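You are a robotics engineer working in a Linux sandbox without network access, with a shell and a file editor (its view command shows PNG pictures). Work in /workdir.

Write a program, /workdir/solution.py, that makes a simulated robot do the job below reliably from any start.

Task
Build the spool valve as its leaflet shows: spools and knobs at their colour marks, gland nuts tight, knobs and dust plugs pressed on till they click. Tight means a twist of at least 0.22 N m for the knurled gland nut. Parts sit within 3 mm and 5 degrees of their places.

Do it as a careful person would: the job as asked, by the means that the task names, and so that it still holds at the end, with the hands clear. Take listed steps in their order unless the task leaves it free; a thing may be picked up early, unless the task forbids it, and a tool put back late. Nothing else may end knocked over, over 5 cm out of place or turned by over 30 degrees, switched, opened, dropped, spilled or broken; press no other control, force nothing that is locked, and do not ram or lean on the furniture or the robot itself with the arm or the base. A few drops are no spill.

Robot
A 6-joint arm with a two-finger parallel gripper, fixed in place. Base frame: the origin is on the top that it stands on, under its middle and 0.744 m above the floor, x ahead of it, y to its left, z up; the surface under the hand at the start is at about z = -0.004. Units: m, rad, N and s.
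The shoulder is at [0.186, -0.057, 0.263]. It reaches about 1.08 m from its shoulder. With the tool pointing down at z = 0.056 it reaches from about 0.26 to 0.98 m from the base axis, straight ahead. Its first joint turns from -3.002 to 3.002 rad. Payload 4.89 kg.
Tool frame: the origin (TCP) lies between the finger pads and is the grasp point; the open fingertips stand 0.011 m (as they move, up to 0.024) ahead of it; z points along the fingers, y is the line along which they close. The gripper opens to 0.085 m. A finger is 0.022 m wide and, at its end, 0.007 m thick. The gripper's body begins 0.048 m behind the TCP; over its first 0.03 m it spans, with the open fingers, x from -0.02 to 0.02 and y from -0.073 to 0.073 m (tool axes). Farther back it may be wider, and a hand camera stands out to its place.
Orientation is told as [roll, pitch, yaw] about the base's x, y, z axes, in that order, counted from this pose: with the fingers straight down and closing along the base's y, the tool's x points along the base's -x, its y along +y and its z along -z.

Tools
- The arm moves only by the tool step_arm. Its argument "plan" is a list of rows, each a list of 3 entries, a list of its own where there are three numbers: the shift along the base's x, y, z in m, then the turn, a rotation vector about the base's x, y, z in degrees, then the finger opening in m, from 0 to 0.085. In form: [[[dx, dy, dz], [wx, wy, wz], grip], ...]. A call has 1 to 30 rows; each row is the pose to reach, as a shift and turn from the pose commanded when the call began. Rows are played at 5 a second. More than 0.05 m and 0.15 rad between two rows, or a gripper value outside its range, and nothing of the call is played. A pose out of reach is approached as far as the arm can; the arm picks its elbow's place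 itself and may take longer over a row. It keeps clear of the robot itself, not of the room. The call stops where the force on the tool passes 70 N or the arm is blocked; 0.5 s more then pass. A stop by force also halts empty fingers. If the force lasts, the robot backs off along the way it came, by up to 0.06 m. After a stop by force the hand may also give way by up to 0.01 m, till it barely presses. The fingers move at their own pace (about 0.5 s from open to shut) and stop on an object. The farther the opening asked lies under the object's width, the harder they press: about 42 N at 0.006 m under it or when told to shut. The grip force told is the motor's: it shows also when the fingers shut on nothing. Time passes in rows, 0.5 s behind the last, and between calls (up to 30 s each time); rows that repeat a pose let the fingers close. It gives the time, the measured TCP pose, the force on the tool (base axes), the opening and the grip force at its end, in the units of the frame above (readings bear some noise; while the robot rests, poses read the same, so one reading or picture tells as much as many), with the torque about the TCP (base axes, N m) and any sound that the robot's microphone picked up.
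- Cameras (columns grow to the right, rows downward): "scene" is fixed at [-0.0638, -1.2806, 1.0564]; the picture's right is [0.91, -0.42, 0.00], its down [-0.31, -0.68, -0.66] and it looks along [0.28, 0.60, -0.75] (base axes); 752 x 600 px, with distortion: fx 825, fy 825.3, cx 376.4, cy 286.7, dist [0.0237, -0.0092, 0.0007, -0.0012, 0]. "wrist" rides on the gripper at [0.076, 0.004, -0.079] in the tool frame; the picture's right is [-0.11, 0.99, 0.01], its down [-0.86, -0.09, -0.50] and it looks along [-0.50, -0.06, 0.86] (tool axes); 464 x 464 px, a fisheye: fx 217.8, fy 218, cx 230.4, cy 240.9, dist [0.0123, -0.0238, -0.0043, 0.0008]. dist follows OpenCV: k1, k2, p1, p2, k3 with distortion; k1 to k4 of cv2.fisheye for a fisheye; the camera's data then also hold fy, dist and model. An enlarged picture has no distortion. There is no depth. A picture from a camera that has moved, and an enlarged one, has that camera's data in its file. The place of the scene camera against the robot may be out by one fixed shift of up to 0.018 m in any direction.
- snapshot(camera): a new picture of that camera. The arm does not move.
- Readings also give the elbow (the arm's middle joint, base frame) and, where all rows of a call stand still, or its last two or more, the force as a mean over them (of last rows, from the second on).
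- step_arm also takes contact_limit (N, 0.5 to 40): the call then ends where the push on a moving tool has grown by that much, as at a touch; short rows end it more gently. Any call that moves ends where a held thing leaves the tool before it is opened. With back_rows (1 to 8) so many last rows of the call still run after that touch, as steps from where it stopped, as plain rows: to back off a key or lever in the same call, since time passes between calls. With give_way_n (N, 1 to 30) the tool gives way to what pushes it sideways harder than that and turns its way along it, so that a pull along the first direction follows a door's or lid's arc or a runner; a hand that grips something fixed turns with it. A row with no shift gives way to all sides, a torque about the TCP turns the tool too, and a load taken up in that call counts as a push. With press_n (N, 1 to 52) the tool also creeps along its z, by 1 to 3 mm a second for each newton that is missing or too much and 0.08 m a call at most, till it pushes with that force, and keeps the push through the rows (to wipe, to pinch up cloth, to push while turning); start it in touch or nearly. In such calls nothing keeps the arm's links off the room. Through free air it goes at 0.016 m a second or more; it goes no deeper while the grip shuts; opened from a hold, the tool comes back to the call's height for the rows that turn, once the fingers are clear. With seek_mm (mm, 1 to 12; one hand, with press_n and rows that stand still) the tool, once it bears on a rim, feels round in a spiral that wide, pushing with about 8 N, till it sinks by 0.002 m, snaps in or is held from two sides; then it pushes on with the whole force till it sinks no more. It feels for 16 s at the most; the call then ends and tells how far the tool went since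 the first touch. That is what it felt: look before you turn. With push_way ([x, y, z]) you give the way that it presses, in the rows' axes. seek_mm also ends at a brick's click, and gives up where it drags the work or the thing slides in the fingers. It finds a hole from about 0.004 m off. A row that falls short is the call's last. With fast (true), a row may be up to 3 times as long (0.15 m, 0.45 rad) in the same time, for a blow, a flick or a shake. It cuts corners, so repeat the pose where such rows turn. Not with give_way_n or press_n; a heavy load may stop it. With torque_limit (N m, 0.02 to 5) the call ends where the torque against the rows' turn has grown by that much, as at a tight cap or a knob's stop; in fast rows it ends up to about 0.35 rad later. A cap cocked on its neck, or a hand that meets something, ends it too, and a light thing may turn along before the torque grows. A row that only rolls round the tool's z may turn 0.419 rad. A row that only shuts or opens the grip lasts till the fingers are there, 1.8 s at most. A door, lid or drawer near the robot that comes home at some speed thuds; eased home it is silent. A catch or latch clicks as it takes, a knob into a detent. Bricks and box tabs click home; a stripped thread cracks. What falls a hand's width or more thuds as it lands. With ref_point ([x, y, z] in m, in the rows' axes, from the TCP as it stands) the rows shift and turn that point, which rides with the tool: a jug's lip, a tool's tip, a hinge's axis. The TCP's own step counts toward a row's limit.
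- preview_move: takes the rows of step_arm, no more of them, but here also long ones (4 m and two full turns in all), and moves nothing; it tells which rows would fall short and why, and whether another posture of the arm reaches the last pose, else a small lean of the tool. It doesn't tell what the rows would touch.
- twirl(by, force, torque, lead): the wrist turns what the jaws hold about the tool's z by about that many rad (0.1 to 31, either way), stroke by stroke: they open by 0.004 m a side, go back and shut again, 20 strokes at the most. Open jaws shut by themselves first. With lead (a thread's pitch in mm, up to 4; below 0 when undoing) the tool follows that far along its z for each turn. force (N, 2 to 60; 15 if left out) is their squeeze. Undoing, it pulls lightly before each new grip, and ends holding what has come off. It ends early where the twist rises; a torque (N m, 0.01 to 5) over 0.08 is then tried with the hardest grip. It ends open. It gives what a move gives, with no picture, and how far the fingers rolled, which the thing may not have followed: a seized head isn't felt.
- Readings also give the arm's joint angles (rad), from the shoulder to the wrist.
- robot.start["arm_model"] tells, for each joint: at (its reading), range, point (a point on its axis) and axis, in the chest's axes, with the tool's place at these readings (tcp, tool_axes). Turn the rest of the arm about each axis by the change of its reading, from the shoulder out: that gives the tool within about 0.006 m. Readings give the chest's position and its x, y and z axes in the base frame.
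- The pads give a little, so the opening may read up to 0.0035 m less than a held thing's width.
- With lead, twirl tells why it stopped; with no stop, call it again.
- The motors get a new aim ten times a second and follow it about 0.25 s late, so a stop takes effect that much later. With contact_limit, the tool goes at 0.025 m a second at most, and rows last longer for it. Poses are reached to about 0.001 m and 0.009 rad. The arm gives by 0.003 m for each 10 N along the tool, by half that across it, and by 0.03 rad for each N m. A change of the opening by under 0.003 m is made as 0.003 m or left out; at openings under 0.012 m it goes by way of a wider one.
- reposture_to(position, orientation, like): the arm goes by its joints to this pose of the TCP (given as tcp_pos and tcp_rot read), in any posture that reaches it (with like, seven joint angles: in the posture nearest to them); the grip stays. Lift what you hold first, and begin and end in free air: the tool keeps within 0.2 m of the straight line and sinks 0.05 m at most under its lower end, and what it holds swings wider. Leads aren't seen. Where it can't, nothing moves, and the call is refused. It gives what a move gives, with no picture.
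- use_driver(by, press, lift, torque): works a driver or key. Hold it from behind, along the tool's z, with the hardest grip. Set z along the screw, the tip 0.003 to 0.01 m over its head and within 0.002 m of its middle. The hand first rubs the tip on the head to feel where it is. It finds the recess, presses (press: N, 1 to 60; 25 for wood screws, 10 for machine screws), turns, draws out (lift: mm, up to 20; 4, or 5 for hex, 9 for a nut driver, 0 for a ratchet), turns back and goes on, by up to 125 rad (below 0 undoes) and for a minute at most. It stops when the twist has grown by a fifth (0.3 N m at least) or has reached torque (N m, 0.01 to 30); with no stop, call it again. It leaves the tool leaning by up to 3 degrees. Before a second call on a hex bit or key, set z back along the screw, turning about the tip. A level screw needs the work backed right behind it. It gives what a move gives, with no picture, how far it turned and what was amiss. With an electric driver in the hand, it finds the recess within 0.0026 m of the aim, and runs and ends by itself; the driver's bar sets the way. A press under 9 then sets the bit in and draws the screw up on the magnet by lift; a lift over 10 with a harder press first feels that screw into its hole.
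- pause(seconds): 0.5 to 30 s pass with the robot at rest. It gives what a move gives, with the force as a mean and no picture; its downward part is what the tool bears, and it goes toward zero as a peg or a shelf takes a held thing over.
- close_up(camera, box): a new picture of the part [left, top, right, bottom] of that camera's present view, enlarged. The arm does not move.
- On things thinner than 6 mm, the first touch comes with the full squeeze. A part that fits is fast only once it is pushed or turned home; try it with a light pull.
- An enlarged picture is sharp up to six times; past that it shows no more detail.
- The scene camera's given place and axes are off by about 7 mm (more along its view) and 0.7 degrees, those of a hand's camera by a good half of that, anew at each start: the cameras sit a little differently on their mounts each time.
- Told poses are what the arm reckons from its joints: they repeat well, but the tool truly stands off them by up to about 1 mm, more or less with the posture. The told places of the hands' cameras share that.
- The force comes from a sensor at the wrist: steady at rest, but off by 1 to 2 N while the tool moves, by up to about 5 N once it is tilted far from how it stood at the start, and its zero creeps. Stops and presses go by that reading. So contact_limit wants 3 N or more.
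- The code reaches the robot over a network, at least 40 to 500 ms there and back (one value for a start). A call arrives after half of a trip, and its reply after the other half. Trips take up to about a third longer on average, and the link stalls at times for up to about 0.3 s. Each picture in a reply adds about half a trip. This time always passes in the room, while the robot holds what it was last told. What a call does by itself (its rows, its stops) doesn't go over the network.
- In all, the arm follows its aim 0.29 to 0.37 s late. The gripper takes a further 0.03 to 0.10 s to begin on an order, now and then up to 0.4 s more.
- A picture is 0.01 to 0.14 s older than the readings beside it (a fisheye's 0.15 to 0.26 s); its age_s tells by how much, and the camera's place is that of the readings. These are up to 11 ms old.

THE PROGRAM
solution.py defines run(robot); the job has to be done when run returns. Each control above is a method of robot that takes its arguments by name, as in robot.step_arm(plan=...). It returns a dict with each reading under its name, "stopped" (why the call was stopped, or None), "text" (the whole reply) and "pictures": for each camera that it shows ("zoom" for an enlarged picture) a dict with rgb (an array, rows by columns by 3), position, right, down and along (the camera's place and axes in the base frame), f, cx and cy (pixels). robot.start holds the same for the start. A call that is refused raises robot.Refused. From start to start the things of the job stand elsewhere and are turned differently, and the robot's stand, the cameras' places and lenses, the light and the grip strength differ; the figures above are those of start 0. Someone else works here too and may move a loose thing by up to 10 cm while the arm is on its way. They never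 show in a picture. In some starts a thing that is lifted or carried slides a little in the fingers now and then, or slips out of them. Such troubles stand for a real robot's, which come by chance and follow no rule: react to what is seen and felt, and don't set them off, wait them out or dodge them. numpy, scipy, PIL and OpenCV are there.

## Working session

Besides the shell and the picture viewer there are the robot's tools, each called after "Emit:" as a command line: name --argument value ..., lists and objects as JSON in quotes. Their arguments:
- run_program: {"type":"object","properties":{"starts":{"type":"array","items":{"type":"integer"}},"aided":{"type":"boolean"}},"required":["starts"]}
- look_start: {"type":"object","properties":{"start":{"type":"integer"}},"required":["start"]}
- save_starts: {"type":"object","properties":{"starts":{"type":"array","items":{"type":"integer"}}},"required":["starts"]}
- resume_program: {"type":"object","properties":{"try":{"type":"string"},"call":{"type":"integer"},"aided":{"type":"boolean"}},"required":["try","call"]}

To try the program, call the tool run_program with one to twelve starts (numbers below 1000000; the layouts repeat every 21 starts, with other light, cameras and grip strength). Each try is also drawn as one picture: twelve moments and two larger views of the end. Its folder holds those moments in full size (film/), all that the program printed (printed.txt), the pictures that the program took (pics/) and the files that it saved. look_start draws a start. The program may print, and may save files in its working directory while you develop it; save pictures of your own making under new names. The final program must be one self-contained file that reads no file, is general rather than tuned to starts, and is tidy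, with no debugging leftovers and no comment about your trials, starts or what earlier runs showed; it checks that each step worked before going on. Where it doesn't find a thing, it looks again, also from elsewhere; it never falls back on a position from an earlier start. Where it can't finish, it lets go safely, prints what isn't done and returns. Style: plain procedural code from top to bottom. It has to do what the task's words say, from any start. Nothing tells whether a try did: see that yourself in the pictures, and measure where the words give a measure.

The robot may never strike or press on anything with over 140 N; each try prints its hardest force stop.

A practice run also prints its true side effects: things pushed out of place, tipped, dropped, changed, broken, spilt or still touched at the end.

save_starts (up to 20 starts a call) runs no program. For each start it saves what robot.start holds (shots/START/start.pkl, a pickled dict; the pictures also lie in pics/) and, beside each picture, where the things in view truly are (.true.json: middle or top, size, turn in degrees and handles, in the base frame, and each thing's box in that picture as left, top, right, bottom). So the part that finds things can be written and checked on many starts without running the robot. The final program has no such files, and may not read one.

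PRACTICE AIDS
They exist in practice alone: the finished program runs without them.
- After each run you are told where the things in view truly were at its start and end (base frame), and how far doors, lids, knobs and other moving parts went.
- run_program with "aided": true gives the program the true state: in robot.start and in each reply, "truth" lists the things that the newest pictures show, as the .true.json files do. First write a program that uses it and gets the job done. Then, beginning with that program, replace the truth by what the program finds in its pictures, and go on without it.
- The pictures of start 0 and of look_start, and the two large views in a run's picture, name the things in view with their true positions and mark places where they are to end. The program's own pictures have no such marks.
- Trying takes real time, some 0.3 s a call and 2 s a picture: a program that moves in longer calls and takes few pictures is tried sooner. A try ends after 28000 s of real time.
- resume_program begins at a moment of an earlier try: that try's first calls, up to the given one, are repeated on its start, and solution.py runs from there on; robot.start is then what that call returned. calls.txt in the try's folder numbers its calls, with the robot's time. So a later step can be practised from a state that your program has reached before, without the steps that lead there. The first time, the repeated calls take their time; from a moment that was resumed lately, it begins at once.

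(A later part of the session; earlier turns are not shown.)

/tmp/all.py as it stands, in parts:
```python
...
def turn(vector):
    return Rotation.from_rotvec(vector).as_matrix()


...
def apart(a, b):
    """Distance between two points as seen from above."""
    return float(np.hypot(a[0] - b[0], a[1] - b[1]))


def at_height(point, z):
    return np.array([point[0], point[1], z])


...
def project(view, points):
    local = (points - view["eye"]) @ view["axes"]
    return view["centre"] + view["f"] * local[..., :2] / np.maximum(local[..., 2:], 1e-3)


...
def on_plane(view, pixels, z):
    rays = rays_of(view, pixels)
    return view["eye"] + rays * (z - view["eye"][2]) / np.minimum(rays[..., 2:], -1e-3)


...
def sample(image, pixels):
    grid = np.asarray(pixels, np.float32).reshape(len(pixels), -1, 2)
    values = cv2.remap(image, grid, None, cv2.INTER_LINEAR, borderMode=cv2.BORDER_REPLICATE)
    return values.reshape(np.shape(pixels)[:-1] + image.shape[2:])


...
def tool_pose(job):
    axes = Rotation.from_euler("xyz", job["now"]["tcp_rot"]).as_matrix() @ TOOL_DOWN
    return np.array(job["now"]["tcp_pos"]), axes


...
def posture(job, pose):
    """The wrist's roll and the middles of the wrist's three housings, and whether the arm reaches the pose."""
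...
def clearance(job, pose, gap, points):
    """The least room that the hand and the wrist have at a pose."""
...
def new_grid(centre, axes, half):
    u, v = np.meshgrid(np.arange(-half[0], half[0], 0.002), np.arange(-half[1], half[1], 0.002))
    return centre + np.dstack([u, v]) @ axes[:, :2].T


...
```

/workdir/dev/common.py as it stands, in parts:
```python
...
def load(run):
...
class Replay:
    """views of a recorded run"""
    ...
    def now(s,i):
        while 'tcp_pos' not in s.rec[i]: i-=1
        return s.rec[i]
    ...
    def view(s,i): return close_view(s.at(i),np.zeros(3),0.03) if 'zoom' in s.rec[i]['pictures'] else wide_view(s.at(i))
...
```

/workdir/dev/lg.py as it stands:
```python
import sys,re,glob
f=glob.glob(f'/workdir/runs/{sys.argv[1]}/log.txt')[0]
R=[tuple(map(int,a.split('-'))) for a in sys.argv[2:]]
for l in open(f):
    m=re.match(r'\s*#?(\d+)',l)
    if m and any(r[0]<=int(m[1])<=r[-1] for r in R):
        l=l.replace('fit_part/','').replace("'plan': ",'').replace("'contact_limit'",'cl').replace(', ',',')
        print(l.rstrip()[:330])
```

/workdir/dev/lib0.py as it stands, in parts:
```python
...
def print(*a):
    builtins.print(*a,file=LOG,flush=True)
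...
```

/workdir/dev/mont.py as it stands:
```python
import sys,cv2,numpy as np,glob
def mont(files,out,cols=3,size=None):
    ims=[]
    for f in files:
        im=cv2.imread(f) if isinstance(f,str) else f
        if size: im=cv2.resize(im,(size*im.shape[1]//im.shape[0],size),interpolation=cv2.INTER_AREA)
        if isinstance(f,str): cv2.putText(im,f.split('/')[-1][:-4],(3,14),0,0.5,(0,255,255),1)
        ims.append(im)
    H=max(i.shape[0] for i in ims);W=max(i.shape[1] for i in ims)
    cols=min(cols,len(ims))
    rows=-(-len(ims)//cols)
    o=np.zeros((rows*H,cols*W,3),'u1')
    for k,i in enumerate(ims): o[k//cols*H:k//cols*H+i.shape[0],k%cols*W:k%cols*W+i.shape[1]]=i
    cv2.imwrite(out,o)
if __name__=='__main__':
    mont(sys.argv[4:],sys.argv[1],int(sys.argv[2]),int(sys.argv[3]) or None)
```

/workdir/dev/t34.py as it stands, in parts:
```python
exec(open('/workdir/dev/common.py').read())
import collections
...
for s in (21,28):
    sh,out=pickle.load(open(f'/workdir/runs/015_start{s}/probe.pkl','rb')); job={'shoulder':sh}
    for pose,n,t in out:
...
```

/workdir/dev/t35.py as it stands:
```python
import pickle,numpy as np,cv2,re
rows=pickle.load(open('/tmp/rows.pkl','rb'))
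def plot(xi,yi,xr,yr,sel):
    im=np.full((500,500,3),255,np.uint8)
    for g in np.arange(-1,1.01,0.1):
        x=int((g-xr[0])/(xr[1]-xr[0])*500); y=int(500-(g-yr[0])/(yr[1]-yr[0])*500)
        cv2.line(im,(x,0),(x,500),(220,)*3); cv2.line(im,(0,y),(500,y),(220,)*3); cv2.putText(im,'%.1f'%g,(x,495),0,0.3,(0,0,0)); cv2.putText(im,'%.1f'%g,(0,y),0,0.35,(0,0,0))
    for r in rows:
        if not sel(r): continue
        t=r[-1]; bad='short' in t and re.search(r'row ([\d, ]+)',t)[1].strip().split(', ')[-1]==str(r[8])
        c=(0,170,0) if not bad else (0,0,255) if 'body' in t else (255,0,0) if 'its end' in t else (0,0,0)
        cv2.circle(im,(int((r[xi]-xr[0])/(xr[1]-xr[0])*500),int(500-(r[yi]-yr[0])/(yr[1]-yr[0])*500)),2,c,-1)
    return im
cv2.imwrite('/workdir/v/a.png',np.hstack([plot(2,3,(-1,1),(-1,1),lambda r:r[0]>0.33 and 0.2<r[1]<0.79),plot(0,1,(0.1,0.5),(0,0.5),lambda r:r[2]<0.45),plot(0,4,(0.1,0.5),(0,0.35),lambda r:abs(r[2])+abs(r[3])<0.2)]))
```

View /workdir/v/a.png

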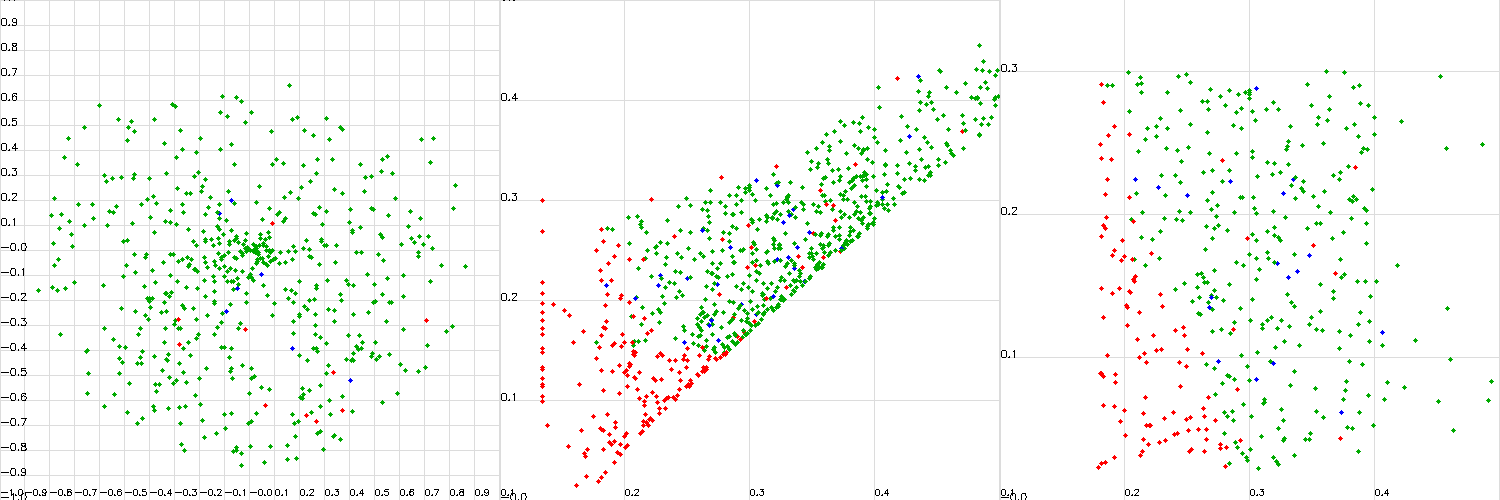

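```bash
cd /workdir && cat > dev/t36.py <<'EOF'
import pickle,numpy as np,re
rows=pickle.load(open('/tmp/rows.pkl','rb'))
P=[o[0] for s in (21,28) for o in pickle.load(open(f'/workdir/runs/015_start{s}/probe.pkl','rb'))[1]]
print('out span side fwd z r roll')
for r,p in zip(rows,P):
    if 'body' in r[-1] and r[0]>0.27 and r[1]>0.175: print(np.round(r[:7],2),p[0][:2].round(2),r[8],r[9][17:].replace("the arm would meet the robot's body; ",'')[:60])
EOF
python3 dev/t36.py | sort -k6,6 | cut -c1-170 | head -50
```

```text
[ 0.37  0.28  0.    0.    0.16  0.37 -2.25] [ 0.09 -0.37] 6  row 6 (row 6: short by 0.011 m and 0.0 rad; no clear postur
[ 0.38  0.34  0.    0.    0.23  0.38 -0.52] [ 0.07 -0.38] 3  row 3 (row 3: short by 0.019 m and 0.035 rad; no clear post
[ 0.28  0.26  0.    0.    0.24  0.28 -0.02] [ 0.06 -0.28] 8  row 8 (row 8: short by 0.009 m and 0.035 rad; no clear post
[ 0.35  0.27  0.09  0.1   0.18  0.38 -0.71] [ 0.09 -0.38] 3  row 3 (row 3: short by 0.02 m and 0.017 rad; no clear postu
[ 0.31  0.19  0.46 -0.12  0.03  0.36 -1.85] [ 0.11 -0.35] 9  row 7, 8, 9 (row 7: short by 0.028 m and 0.07 rad; no clear
[ 0.31  0.2  -0.21 -0.45  0.06  0.19  2.75] [ 0.13 -0.18] 7  row 6, 7 (row 6: short by 0.048 m and 3.438 rad; no clear p
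[ 0.36  0.24 -0.28 -0.28  0.06  0.27  2.39] [ 0.19 -0.24] 7  row 7 (row 7: short by 0.02 m and 1.536 rad; another postur
[ 0.47  0.37  0.33 -0.49  0.07  0.4  -2.64] [ 0.09 -0.39] 9  row 7, 8, 9 (row 7: short by 0.006 m and 0.0 rad; no clear 
[ 0.3   0.18 -0.37 -0.03  0.08  0.27  1.65] [ 0.08 -0.27] 7  row 7 (row 7: short by 0.011 m and 0.07 rad; no clear postu
[ 0.34  0.23 -0.28 -0.38  0.08  0.23  2.56] [ 0.2  -0.18] 7  row 7 (row 7: short by 0.039 m and 3.368 rad; another postu
[ 0.34  0.24  0.37 -0.64  0.08  0.27  0.37] [ 0.18 -0.24] 7  row 6, 7 (row 6: short by 0.022 m and 0.14 rad; no clear po
[ 0.32  0.2  -0.47 -0.32  0.09  0.21 -0.88] [ 0.16 -0.19] 11  row 11 (row 11: short by 0.004 m and 0.017 rad; no clear po
[ 0.37  0.29  0.27 -0.69  0.14  0.27  0.26] [ 0.17 -0.24] 9  row 8, 9 (row 8: short by 0.013 m and 0.07 rad; no clear po
[ 0.33  0.21 -0.53  0.16  0.15  0.34 -1.93] [0.37 0.15] 6  row 4, 5, 6 (row 4: short by 0.021 m and 0.122 rad; another
[ 0.3   0.23  0.22 -0.28  0.16  0.28  0.62] [ 0.12 -0.27] 6  row 6 (row 6: short by 0.042 m and 0.227 rad; no clear post
[ 0.36  0.3  -0.02 -0.32  0.17  0.29 -0.05] [ 0.07 -0.29] 6  row 6 (row 6: short by 0.054 m and 0.192 rad; no clear post
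[ 0.28  0.21  0.42 -0.18  0.18  0.31  1.13] [ 0.06 -0.31] 7  row 7 (row 7: short by 0.074 m and 4.695 rad; no clear post
[ 0.3   0.23  0.46 -0.25  0.18  0.32 -2.14] [ 0.14 -0.31] 11  row 9, 10, 11 (row 9: short by 0.017 m and 0.07 rad; no cle
[ 0.36  0.28  0.71 -0.28  0.19  0.41  1.02] [ 0.21 -0.38] 6  row 5, 6 (row 5: short by 0.01 m and 0.175 rad; no clear po
[ 0.36  0.31  0.06 -0.62  0.19  0.23  0.08] [ 0.12 -0.22] 7  row 6, 7 (row 6: short by 0.005 m and 0.017 rad; no clear p
[ 0.3   0.25 -0.48 -0.07  0.23  0.25  1.73] [0.26 0.16] 6  row 6 (row 6: short by 0.005 m and 0.0 rad; no clear postur
[ 0.3   0.27  0.44 -0.47  0.23  0.29 -2.51] [ 0.16 -0.27] 8  row 7, 8 (row 7: short by 0.031 m and 0.175 rad; no clear p
[ 0.32  0.33  0.16 -0.58  0.27  0.23  0.21] [ 0.06 -0.23] 7  row 6, 7 (row 6: short by 0.019 m and 0.087 rad; no clear p
[ 0.42  0.42  0.23 -0.66  0.29  0.3   0.24] [ 0.11 -0.3 ] 9  row 8, 9 (row 8: short by 0.027 m and 0.157 rad; no clear p
[ 0.28  0.32  0.19 -0.67  0.3   0.2   0.21] [ 0.14 -0.18] 7  row 6, 7 (row 6: short by 0.046 m and 0.262 rad; no clear p
[0.29 0.18 0.   0.   0.12 0.29 2.14] [ 0.06 -0.29] 7  row 7 (row 7: short by 0.033 m and 3.595 rad; no clear post
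[0.3  0.23 0.   0.   0.18 0.3  1.44] [ 0.07 -0.3 ] 7  row 7 (row 7: short by 0.024 m and 0.192 rad; no clear post
[0.37 0.25 0.   0.   0.04 0.37 1.62] [ 0.07 -0.37] 7  row 7 (row 7: short by 0.017 m and 0.122 rad; no clear post
out span side fwd z r roll
```

```bash
cd /workdir && cat > dev/t37.py <<'EOF'
exec(open('/workdir/dev/common.py').read())
rows0=pickle.load(open('/tmp/rows.pkl','rb'))
O=[(sh,o[0]) for s in (21,28) for sh,out in [pickle.load(open(f'/workdir/runs/015_start{s}/probe.pkl','rb'))] for o in out]
src=open('/workdir/dev/t35.py').read(); exec(src[src.index('def plot'):src.index('cv2.imwrite')])
rows=[]
for r,(sh,p) in zip(rows0,O):
    h=posture({'shoulder':sh},p)[1]
    if r[0]>0.23 and r[1]>0.165: rows.append((*h[2],*h[0],r[0],r[1],r[8],r[9]))
a=np.hstack([plot(0,1,(-0.3,0.5),(-0.8,0.1),lambda r:1),plot(0,2,(-0.3,0.3),(0.1,0.7),lambda r:1)])
b=cv2.resize(cv2.imread('/workdir/start0/pics/000_scene.png'),(627,500))
cv2.imwrite('/workdir/v/a.png',np.hstack([a,b]))
EOF
python3 dev/t37.py
```

```text
(no output)
```

View /workdir/v/a.png

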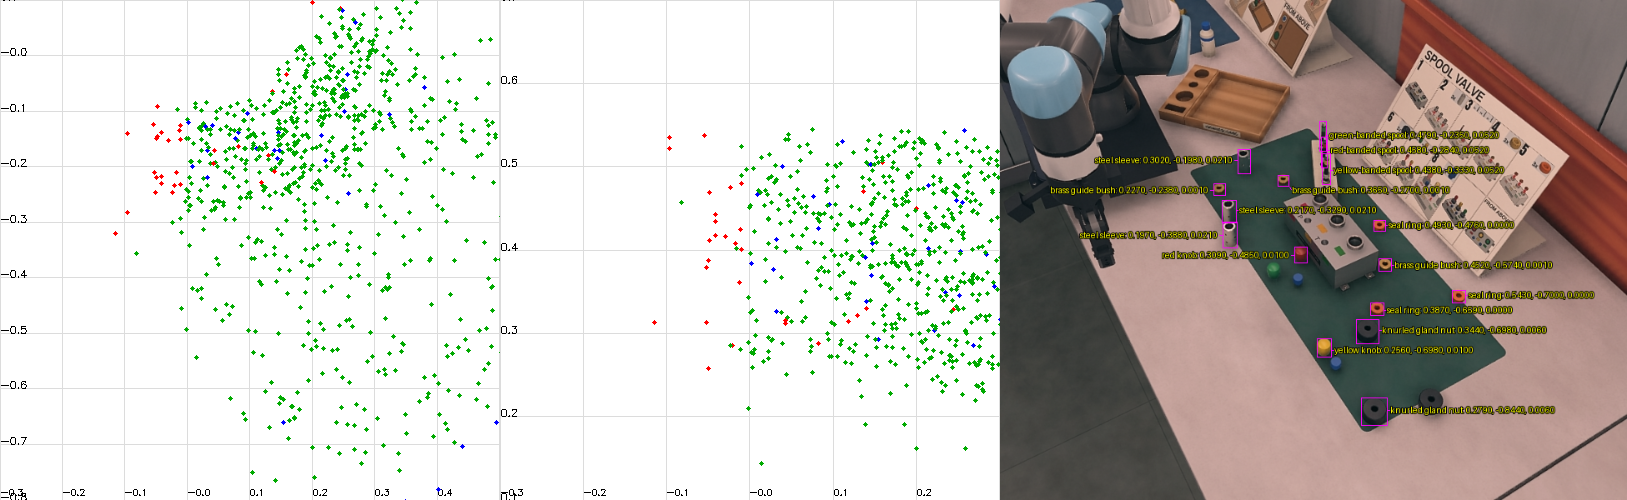

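```bash
cd /workdir && cat > dev/t38.py <<'EOF'
exec(open('/workdir/dev/common.py').read())
for s in (21,28):
    sh,out=pickle.load(open(f'/workdir/runs/015_start{s}/probe.pkl','rb'))
    L=[(posture({'shoulder':sh},p)[1][2],'body' in t) for p,n,t in out if posture({'shoulder':sh},p)[2] and apart(posture({'shoulder':sh},p)[1][0],sh)>0.25]
    print(s,[(h.round(2).tolist(),int(b)) for h,b in L if h[0]<-0.015])
R=Replay('014_start21'); print({k:v for k,v in R.rec[285].items() if k not in('truth','_kw','text')})
for f in sorted(glob.glob('/workdir/shots/*/start.pkl')):
    st=pickle.load(open(f,'rb')); print(f.split('/')[-2],np.round(st['pictures']['scene']['position'],2),st['tcp_pos'],st['joint angles'][0])
for d in sorted(glob.glob('/workdir/runs/013_start*')):
    j=pickle.load(open(d+'/job.pkl','rb')); print(d[-1],j['origin'],round(np.degrees(j['front'])))
EOF
python3 dev/t38.py | cut -c1-900
```

```text
21 [([-0.02, -0.21, 0.41], 1), ([-0.02, -0.23, 0.29], 1), ([-0.05, -0.12, 0.54], 1), ([-0.1, -0.28, 0.53], 1), ([-0.05, -0.25, 0.38], 1), ([-0.05, -0.15, 0.26], 1), ([-0.05, -0.22, 0.39], 1), ([-0.04, -0.14, 0.42], 1), ([-0.02, -0.25, 0.47], 1), ([-0.04, -0.23, 0.44], 1), ([-0.05, -0.21, 0.31], 1), ([-0.05, -0.15, 0.47], 1)]
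28 [([-0.02, -0.1, 0.4], 0), ([-0.05, -0.09, 0.41], 1), ([-0.04, -0.22, 0.43], 1), ([-0.11, -0.32, 0.31], 1), ([-0.08, -0.36, 0.46], 0), ([-0.1, -0.14, 0.52], 1), ([-0.03, -0.15, 0.42], 1), ([-0.02, -0.3, 0.29], 0)]
{'stopped': None, 'clock': 598.9, 'tcp_pos': [0.1929, -0.3866, 0.1203], 'tcp_rot': [0.768, 0.356, -1.412], 'ft_force': [1.7, 0.7, -2.6], 'wrist_torque': [-0.05, 0.02, 0.01], 'finger_gap': 0.0248, 'grasp_force': 37.9, 'joint angles': [-1.906, 0.347, 0.0, 2.159, 1.822, 1.058, -0.538], 'elbow': [0.0189, -0.1388, 0.663], 'out of reach, approached as far as the arm can': "row 12 (row 12: the arm would meet the robot's body; short by 0.007 m and 0.07 rad)", "joints allow a turn about the tool's z of": [3.491, -2.443], 'chest position': [-0.0001, 0.0001, 0.2629], 'chest axes': [[1.0, 0.0, 0.0], [0.0, 1.0, 0.0], [0.0, 0.0, 1.0]], 'pictures': {}, '_call': 'step_arm'}
0 [-0.06 -1.28  1.06] [-0.0477, -0.5584, 0.3064] -1.998
1 [-0.03 -1.54  0.9 ] [0.0862, -0.5294, 0.2717] -1.778
2 [-0.51 -1.28  0.78] [0.0124, -0.5056, 0.3323] -1.93
3 [ 0.01 -1.08  0.76] [0.0719, -0.5783, 0.3073] -1.784
4 [-0.13 -1.21  0.72] [-0.0777, -0.7722, 0.2747] -1.918
5 [-0.25 -0.88  1.12] [0.0642, -0.5754, 0.2603] -1.799
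6 [-0.19 -1.1   0.81] [-0.1254, -0.7655, 0.2908] -1.979
7 [ 0.66 -0.8   0.63] [0.5365, -0.0835, 0.3016] -0.454
8 [ 0.85 -0.88  0.83] [0.436, -0.3731, 0.295] -1.037
9 [-0.23 -0.96  0.64] [0.4787, -0.3973, 0.3149] -0.993
0 [ 0.3584 -0.4781  0.0558] -175
1 [ 0.3125 -0.6044  0.0573] -178
2 [ 0.2955 -0.5387  0.0523] -182
4 [ 0.2403 -0.628   0.0552] -184
5 [ 0.2937 -0.3418  0.0505] -178
6 [ 0.2741 -0.5563  0.0524] -179
7 [ 0.5128 -0.0891  0.05  ] -135
8 [ 0.6559 -0.232   0.0512] -133
9 [ 0.2698 -0.5203  0.0556] -184
```

```bash
cd /workdir && du -sh runs/014* | head; df -h /workdir | tail -1; cat > dev/t39.py <<'EOF'
exec(open('/workdir/dev/common.py').read())
def gapmap(job,before,view):
    pixels = project(before, on_plane(view, np.indices(view["usable"].shape).T, job["table"]))
    old, new = (np.log(shades + 25) for shades in (sample(before["shades"], pixels), view["shades"]))
    d=np.median((new - old)[view["usable"] > 0], 0); new-=d; print((before['eye']-view['eye'])*1000,d)
    kernel = np.ones((3, 3))
    return np.maximum(new - cv2.dilate(old, kernel), cv2.erode(old, kernel) - new).max(2)*view['usable']
ims=[]
for run,a,b,pt in (('014_start29',389,440,(0.385,-0.187,0)),('014_start28',381,430,(0.751,-0.129,0))):
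    R=Replay(run); job=R.job
    W=[i for i,r in enumerate(R.rec) if i and 'wrist' in r['pictures']]
    first=W[:20]; second=[i for i in W if i>a][:20]
    k=np.argmin([apart(R.rec[i]['pictures']['wrist']['position'],pt) for i in second])
    v0,v1=R.view(first[k]),R.view(second[k]); g=gapmap(job,v0,v1)
    ims+=[v1['rgb'][...,::-1],np.uint8(np.dstack([g>0.03,g>0.06,g>0.12])*255)]
mont(ims,'/workdir/v/a.png',2,600)
EOF
timeout 300 python3 dev/t39.py | cut -c1-200
```

```text
804M	runs/014_start21
1.6G	runs/014_start22
1.2G	runs/014_start28
2.0G	runs/014_start29
/dev/vda        252G  8.0G   74G  10% /
[-0.1892 -0.5002 -0.091 ] [0.0248 0.0248 0.0248]
[ 0.8998 -0.9131 -0.0937] [-0.0284 -0.0288 -0.0291]
```

View /workdir/v/a.png

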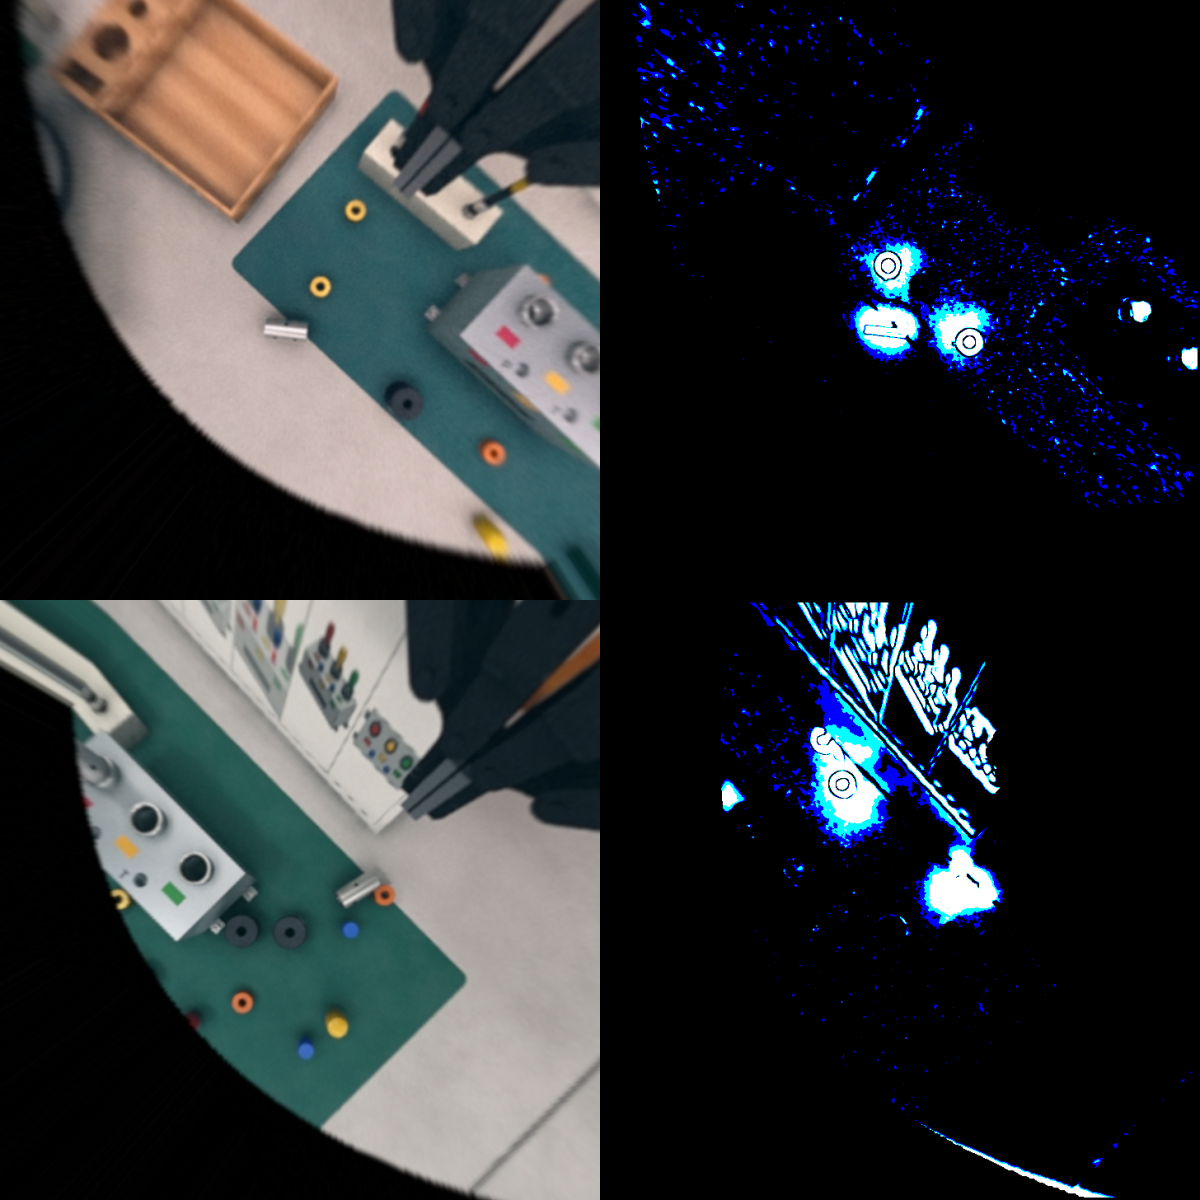

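```bash
cd /workdir && python3 - <<'EOF'
import pickle,collections
rec=pickle.load(open('/workdir/runs/014_start28/rec.pkl','rb'))
print(collections.Counter(t['name'] for r in rec for t in r.get('truth',[])).keys())
EOF
python3 dev/lg.py 014_start28 324-333 | cut -c1-200; awk '/^  [0-9]/{n=$1; if(n>87&&n<381){ if (match($0,/F \[[^]]*\]/)){s=substr($0,RSTART+3,RLENGTH-4); split(s,a,","); if(a[1]^2+a[2]^2+a[3]^2>12) print substr($0,1,170)}}}' runs/014_start28/log.txt | head -20; rm runs/014_start*/state_[1-9][0-9][0-9]*.pkl
```

```text
dict_keys(['steel sleeve', 'brass guide bush', 'seal ring', 'red-banded spool', 'yellow-banded spool', 'green-banded spool', 'knurled gland nut', 'red knob', 'yellow knob'])
  324 withdraw/rise/move {8} t 648.5 [0.4902,-0.0185,0.241] [-0.002,0.005,0.785] F [0.9,-0.7,-0.5] Tz 0.01 g 0.0504 0.1
#324 STEP 1 sleeve at yellow
#324 TAKE sleeve at yellow <sleeve  [0.6055,0.028,0.0024] ax[0.468,0.884,0.018] fit=0.6024 score=0.4264> 11.45 [17.0,0.0] 0.04084 [0.0243,-0.0,0.0162] [0.3491,[0.3563,-0.1871,-0.0094],0]
  325 fetch/approach/travel {12} t 655.8 [0.6285,0.0721,0.0729] [0.005,0.0,1.086] F [1.11,-0.68,0.15] Tz 0.03 g 0.0413 0.0
  326 approach/locate/close_view close_up
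#326 LOCATE <sleeve  [0.6046,0.0284,0.0024] ax[0.391,0.92,0.018] fit=0.8638 score=0.609> moved [-0.8274,0.4004,0.0] [78.7441,0.0223]
  327 fetch/take/travel {7} t 658.3 [0.6142,0.051,0.0726] [0.002,0.0,1.17] F [0.99,-0.61,0.1] Tz 0.02 g 0.0413 0.0
  328 fetch/take/feel_down {11,cl: 5} t 661.2 [0.6142,0.0511,0.0189] [0.002,0.0,1.17] F [0.9,-1.0,-0.3] Tz 0.03 g 0.0413 0.0
  329 fetch/take/set_grip {3} t 662.8 [0.6142,0.0511,0.0189] [0.002,0.0,1.17] F [0.77,-0.74,-0.04] Tz 0.03 g 0.0248 32.8
#329 HELD <sleeve  [0.0246,-0.0001,0.0165] ax[-1.0,-0.001,-0.018] fit=0.6024 score=0.4264>
  330 fetch/set_down/travel {14} t 666.3 [0.5235,-0.0285,0.1305] [0.005,-0.007,-0.11] F [1.1,-0.7,-0.2] Tz 0.02 g 0.0367 0.0 ['heard: thud']
  331 fetch/set_down/travel {3} t 667.9 [0.5236,-0.0284,0.1304] [0.003,0.002,-0.108] F [1.34,-0.62,-0.46] Tz 0.01 g 0.0 26.9
#331 DROP sleeve 11 0
#331 TROUBLE None 0 [heard: thud]
  332 fetch/note_loss/set_grip {3} t 669.4 [0.5236,-0.0284,0.1304] [0.003,0.002,-0.108] F [1.38,-0.62,-0.48] Tz 0.02 g 0.0147 0.3
  333 fetch/note_loss {'seconds': 3} t 673.0 [0.5236,-0.0284,0.1304] [0.003,0.002,-0.108] F [1.36,-0.61,-0.44] Tz 0.01 g 0.0147 0.0
  313 bring_home/push_down/feel_down {'plan': 30, 'contact_limit': 26.0} t 628.1 [0.4914, -0.0193, 0.1218] [0.002, 0.002, 0.786] F [-0.7, -0.1, 7.6] Tz 0.03 g 0.0 23.1 ['
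```

```bash
cd /workdir && cat > dev/t40.py <<'EOF'
exec(open('/workdir/dev/common.py').read())
R=Replay('014_start28'); job=pickle.load(open(R.d+'/state_87.pkl','rb'))[0]
L=job['leaflet']; print(((L-at_height(job['origin'],job['table']))@job['axes'])[[0,29,-30,-1]])
for i in range(40,420):
    r=R.rec[i]
    if r.get('_call')=='step_arm':
        job['now']=R.now(i-1); p0,a0=tool_pose(job)
        c=min(clearance(dict(job,table=-1),(p0+row[0],turn(np.radians(row[1]))@a0),r['finger_gap'],L) for row in r['_kw']['plan'])
        if c<0.03: print(i,round(c,3),end='; ')
ims=[]
foot=at_height(job['origin'],job['table']); g=new_grid(foot+job['axes']@[0,0.2,0],job['axes'],(0.3,0.07)); g=cv2.resize(g,None,fx=2,fy=2)
for i in range(40,420):
    if 'wrist' in R.rec[i]['pictures']:
        e=(R.rec[i]['pictures']['wrist']['position']-foot)@job['axes']
        if e[1]>0.05 and abs(e[0])<0.13 and len(ims)<14:
            v=R.view(i); im=sample(v['rgb'],project(v,g))[::-1,:,::-1].copy(); cv2.putText(im,str(i),(5,20),0,0.6,(0,0,255)); im[70,::4]=(255,0,255); ims.append(im)
ims+=[ims[0]*0]*(len(ims)%2)
cv2.imwrite('/workdir/v/a.png',np.hstack([np.vstack(ims[:len(ims)//2]),np.vstack(ims[len(ims)//2:])]))
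EOF
timeout 300 python3 dev/t40.py | cut -c1-900
```

```text
[[-0.2989  0.2206  0.    ]
 [-0.2989  0.3809  0.29  ]
 [ 0.1911  0.2015  0.    ]
 [ 0.1911  0.3618  0.29  ]]
325 0.024; 327 0.028; 328 0.019; 329 0.021; 
```

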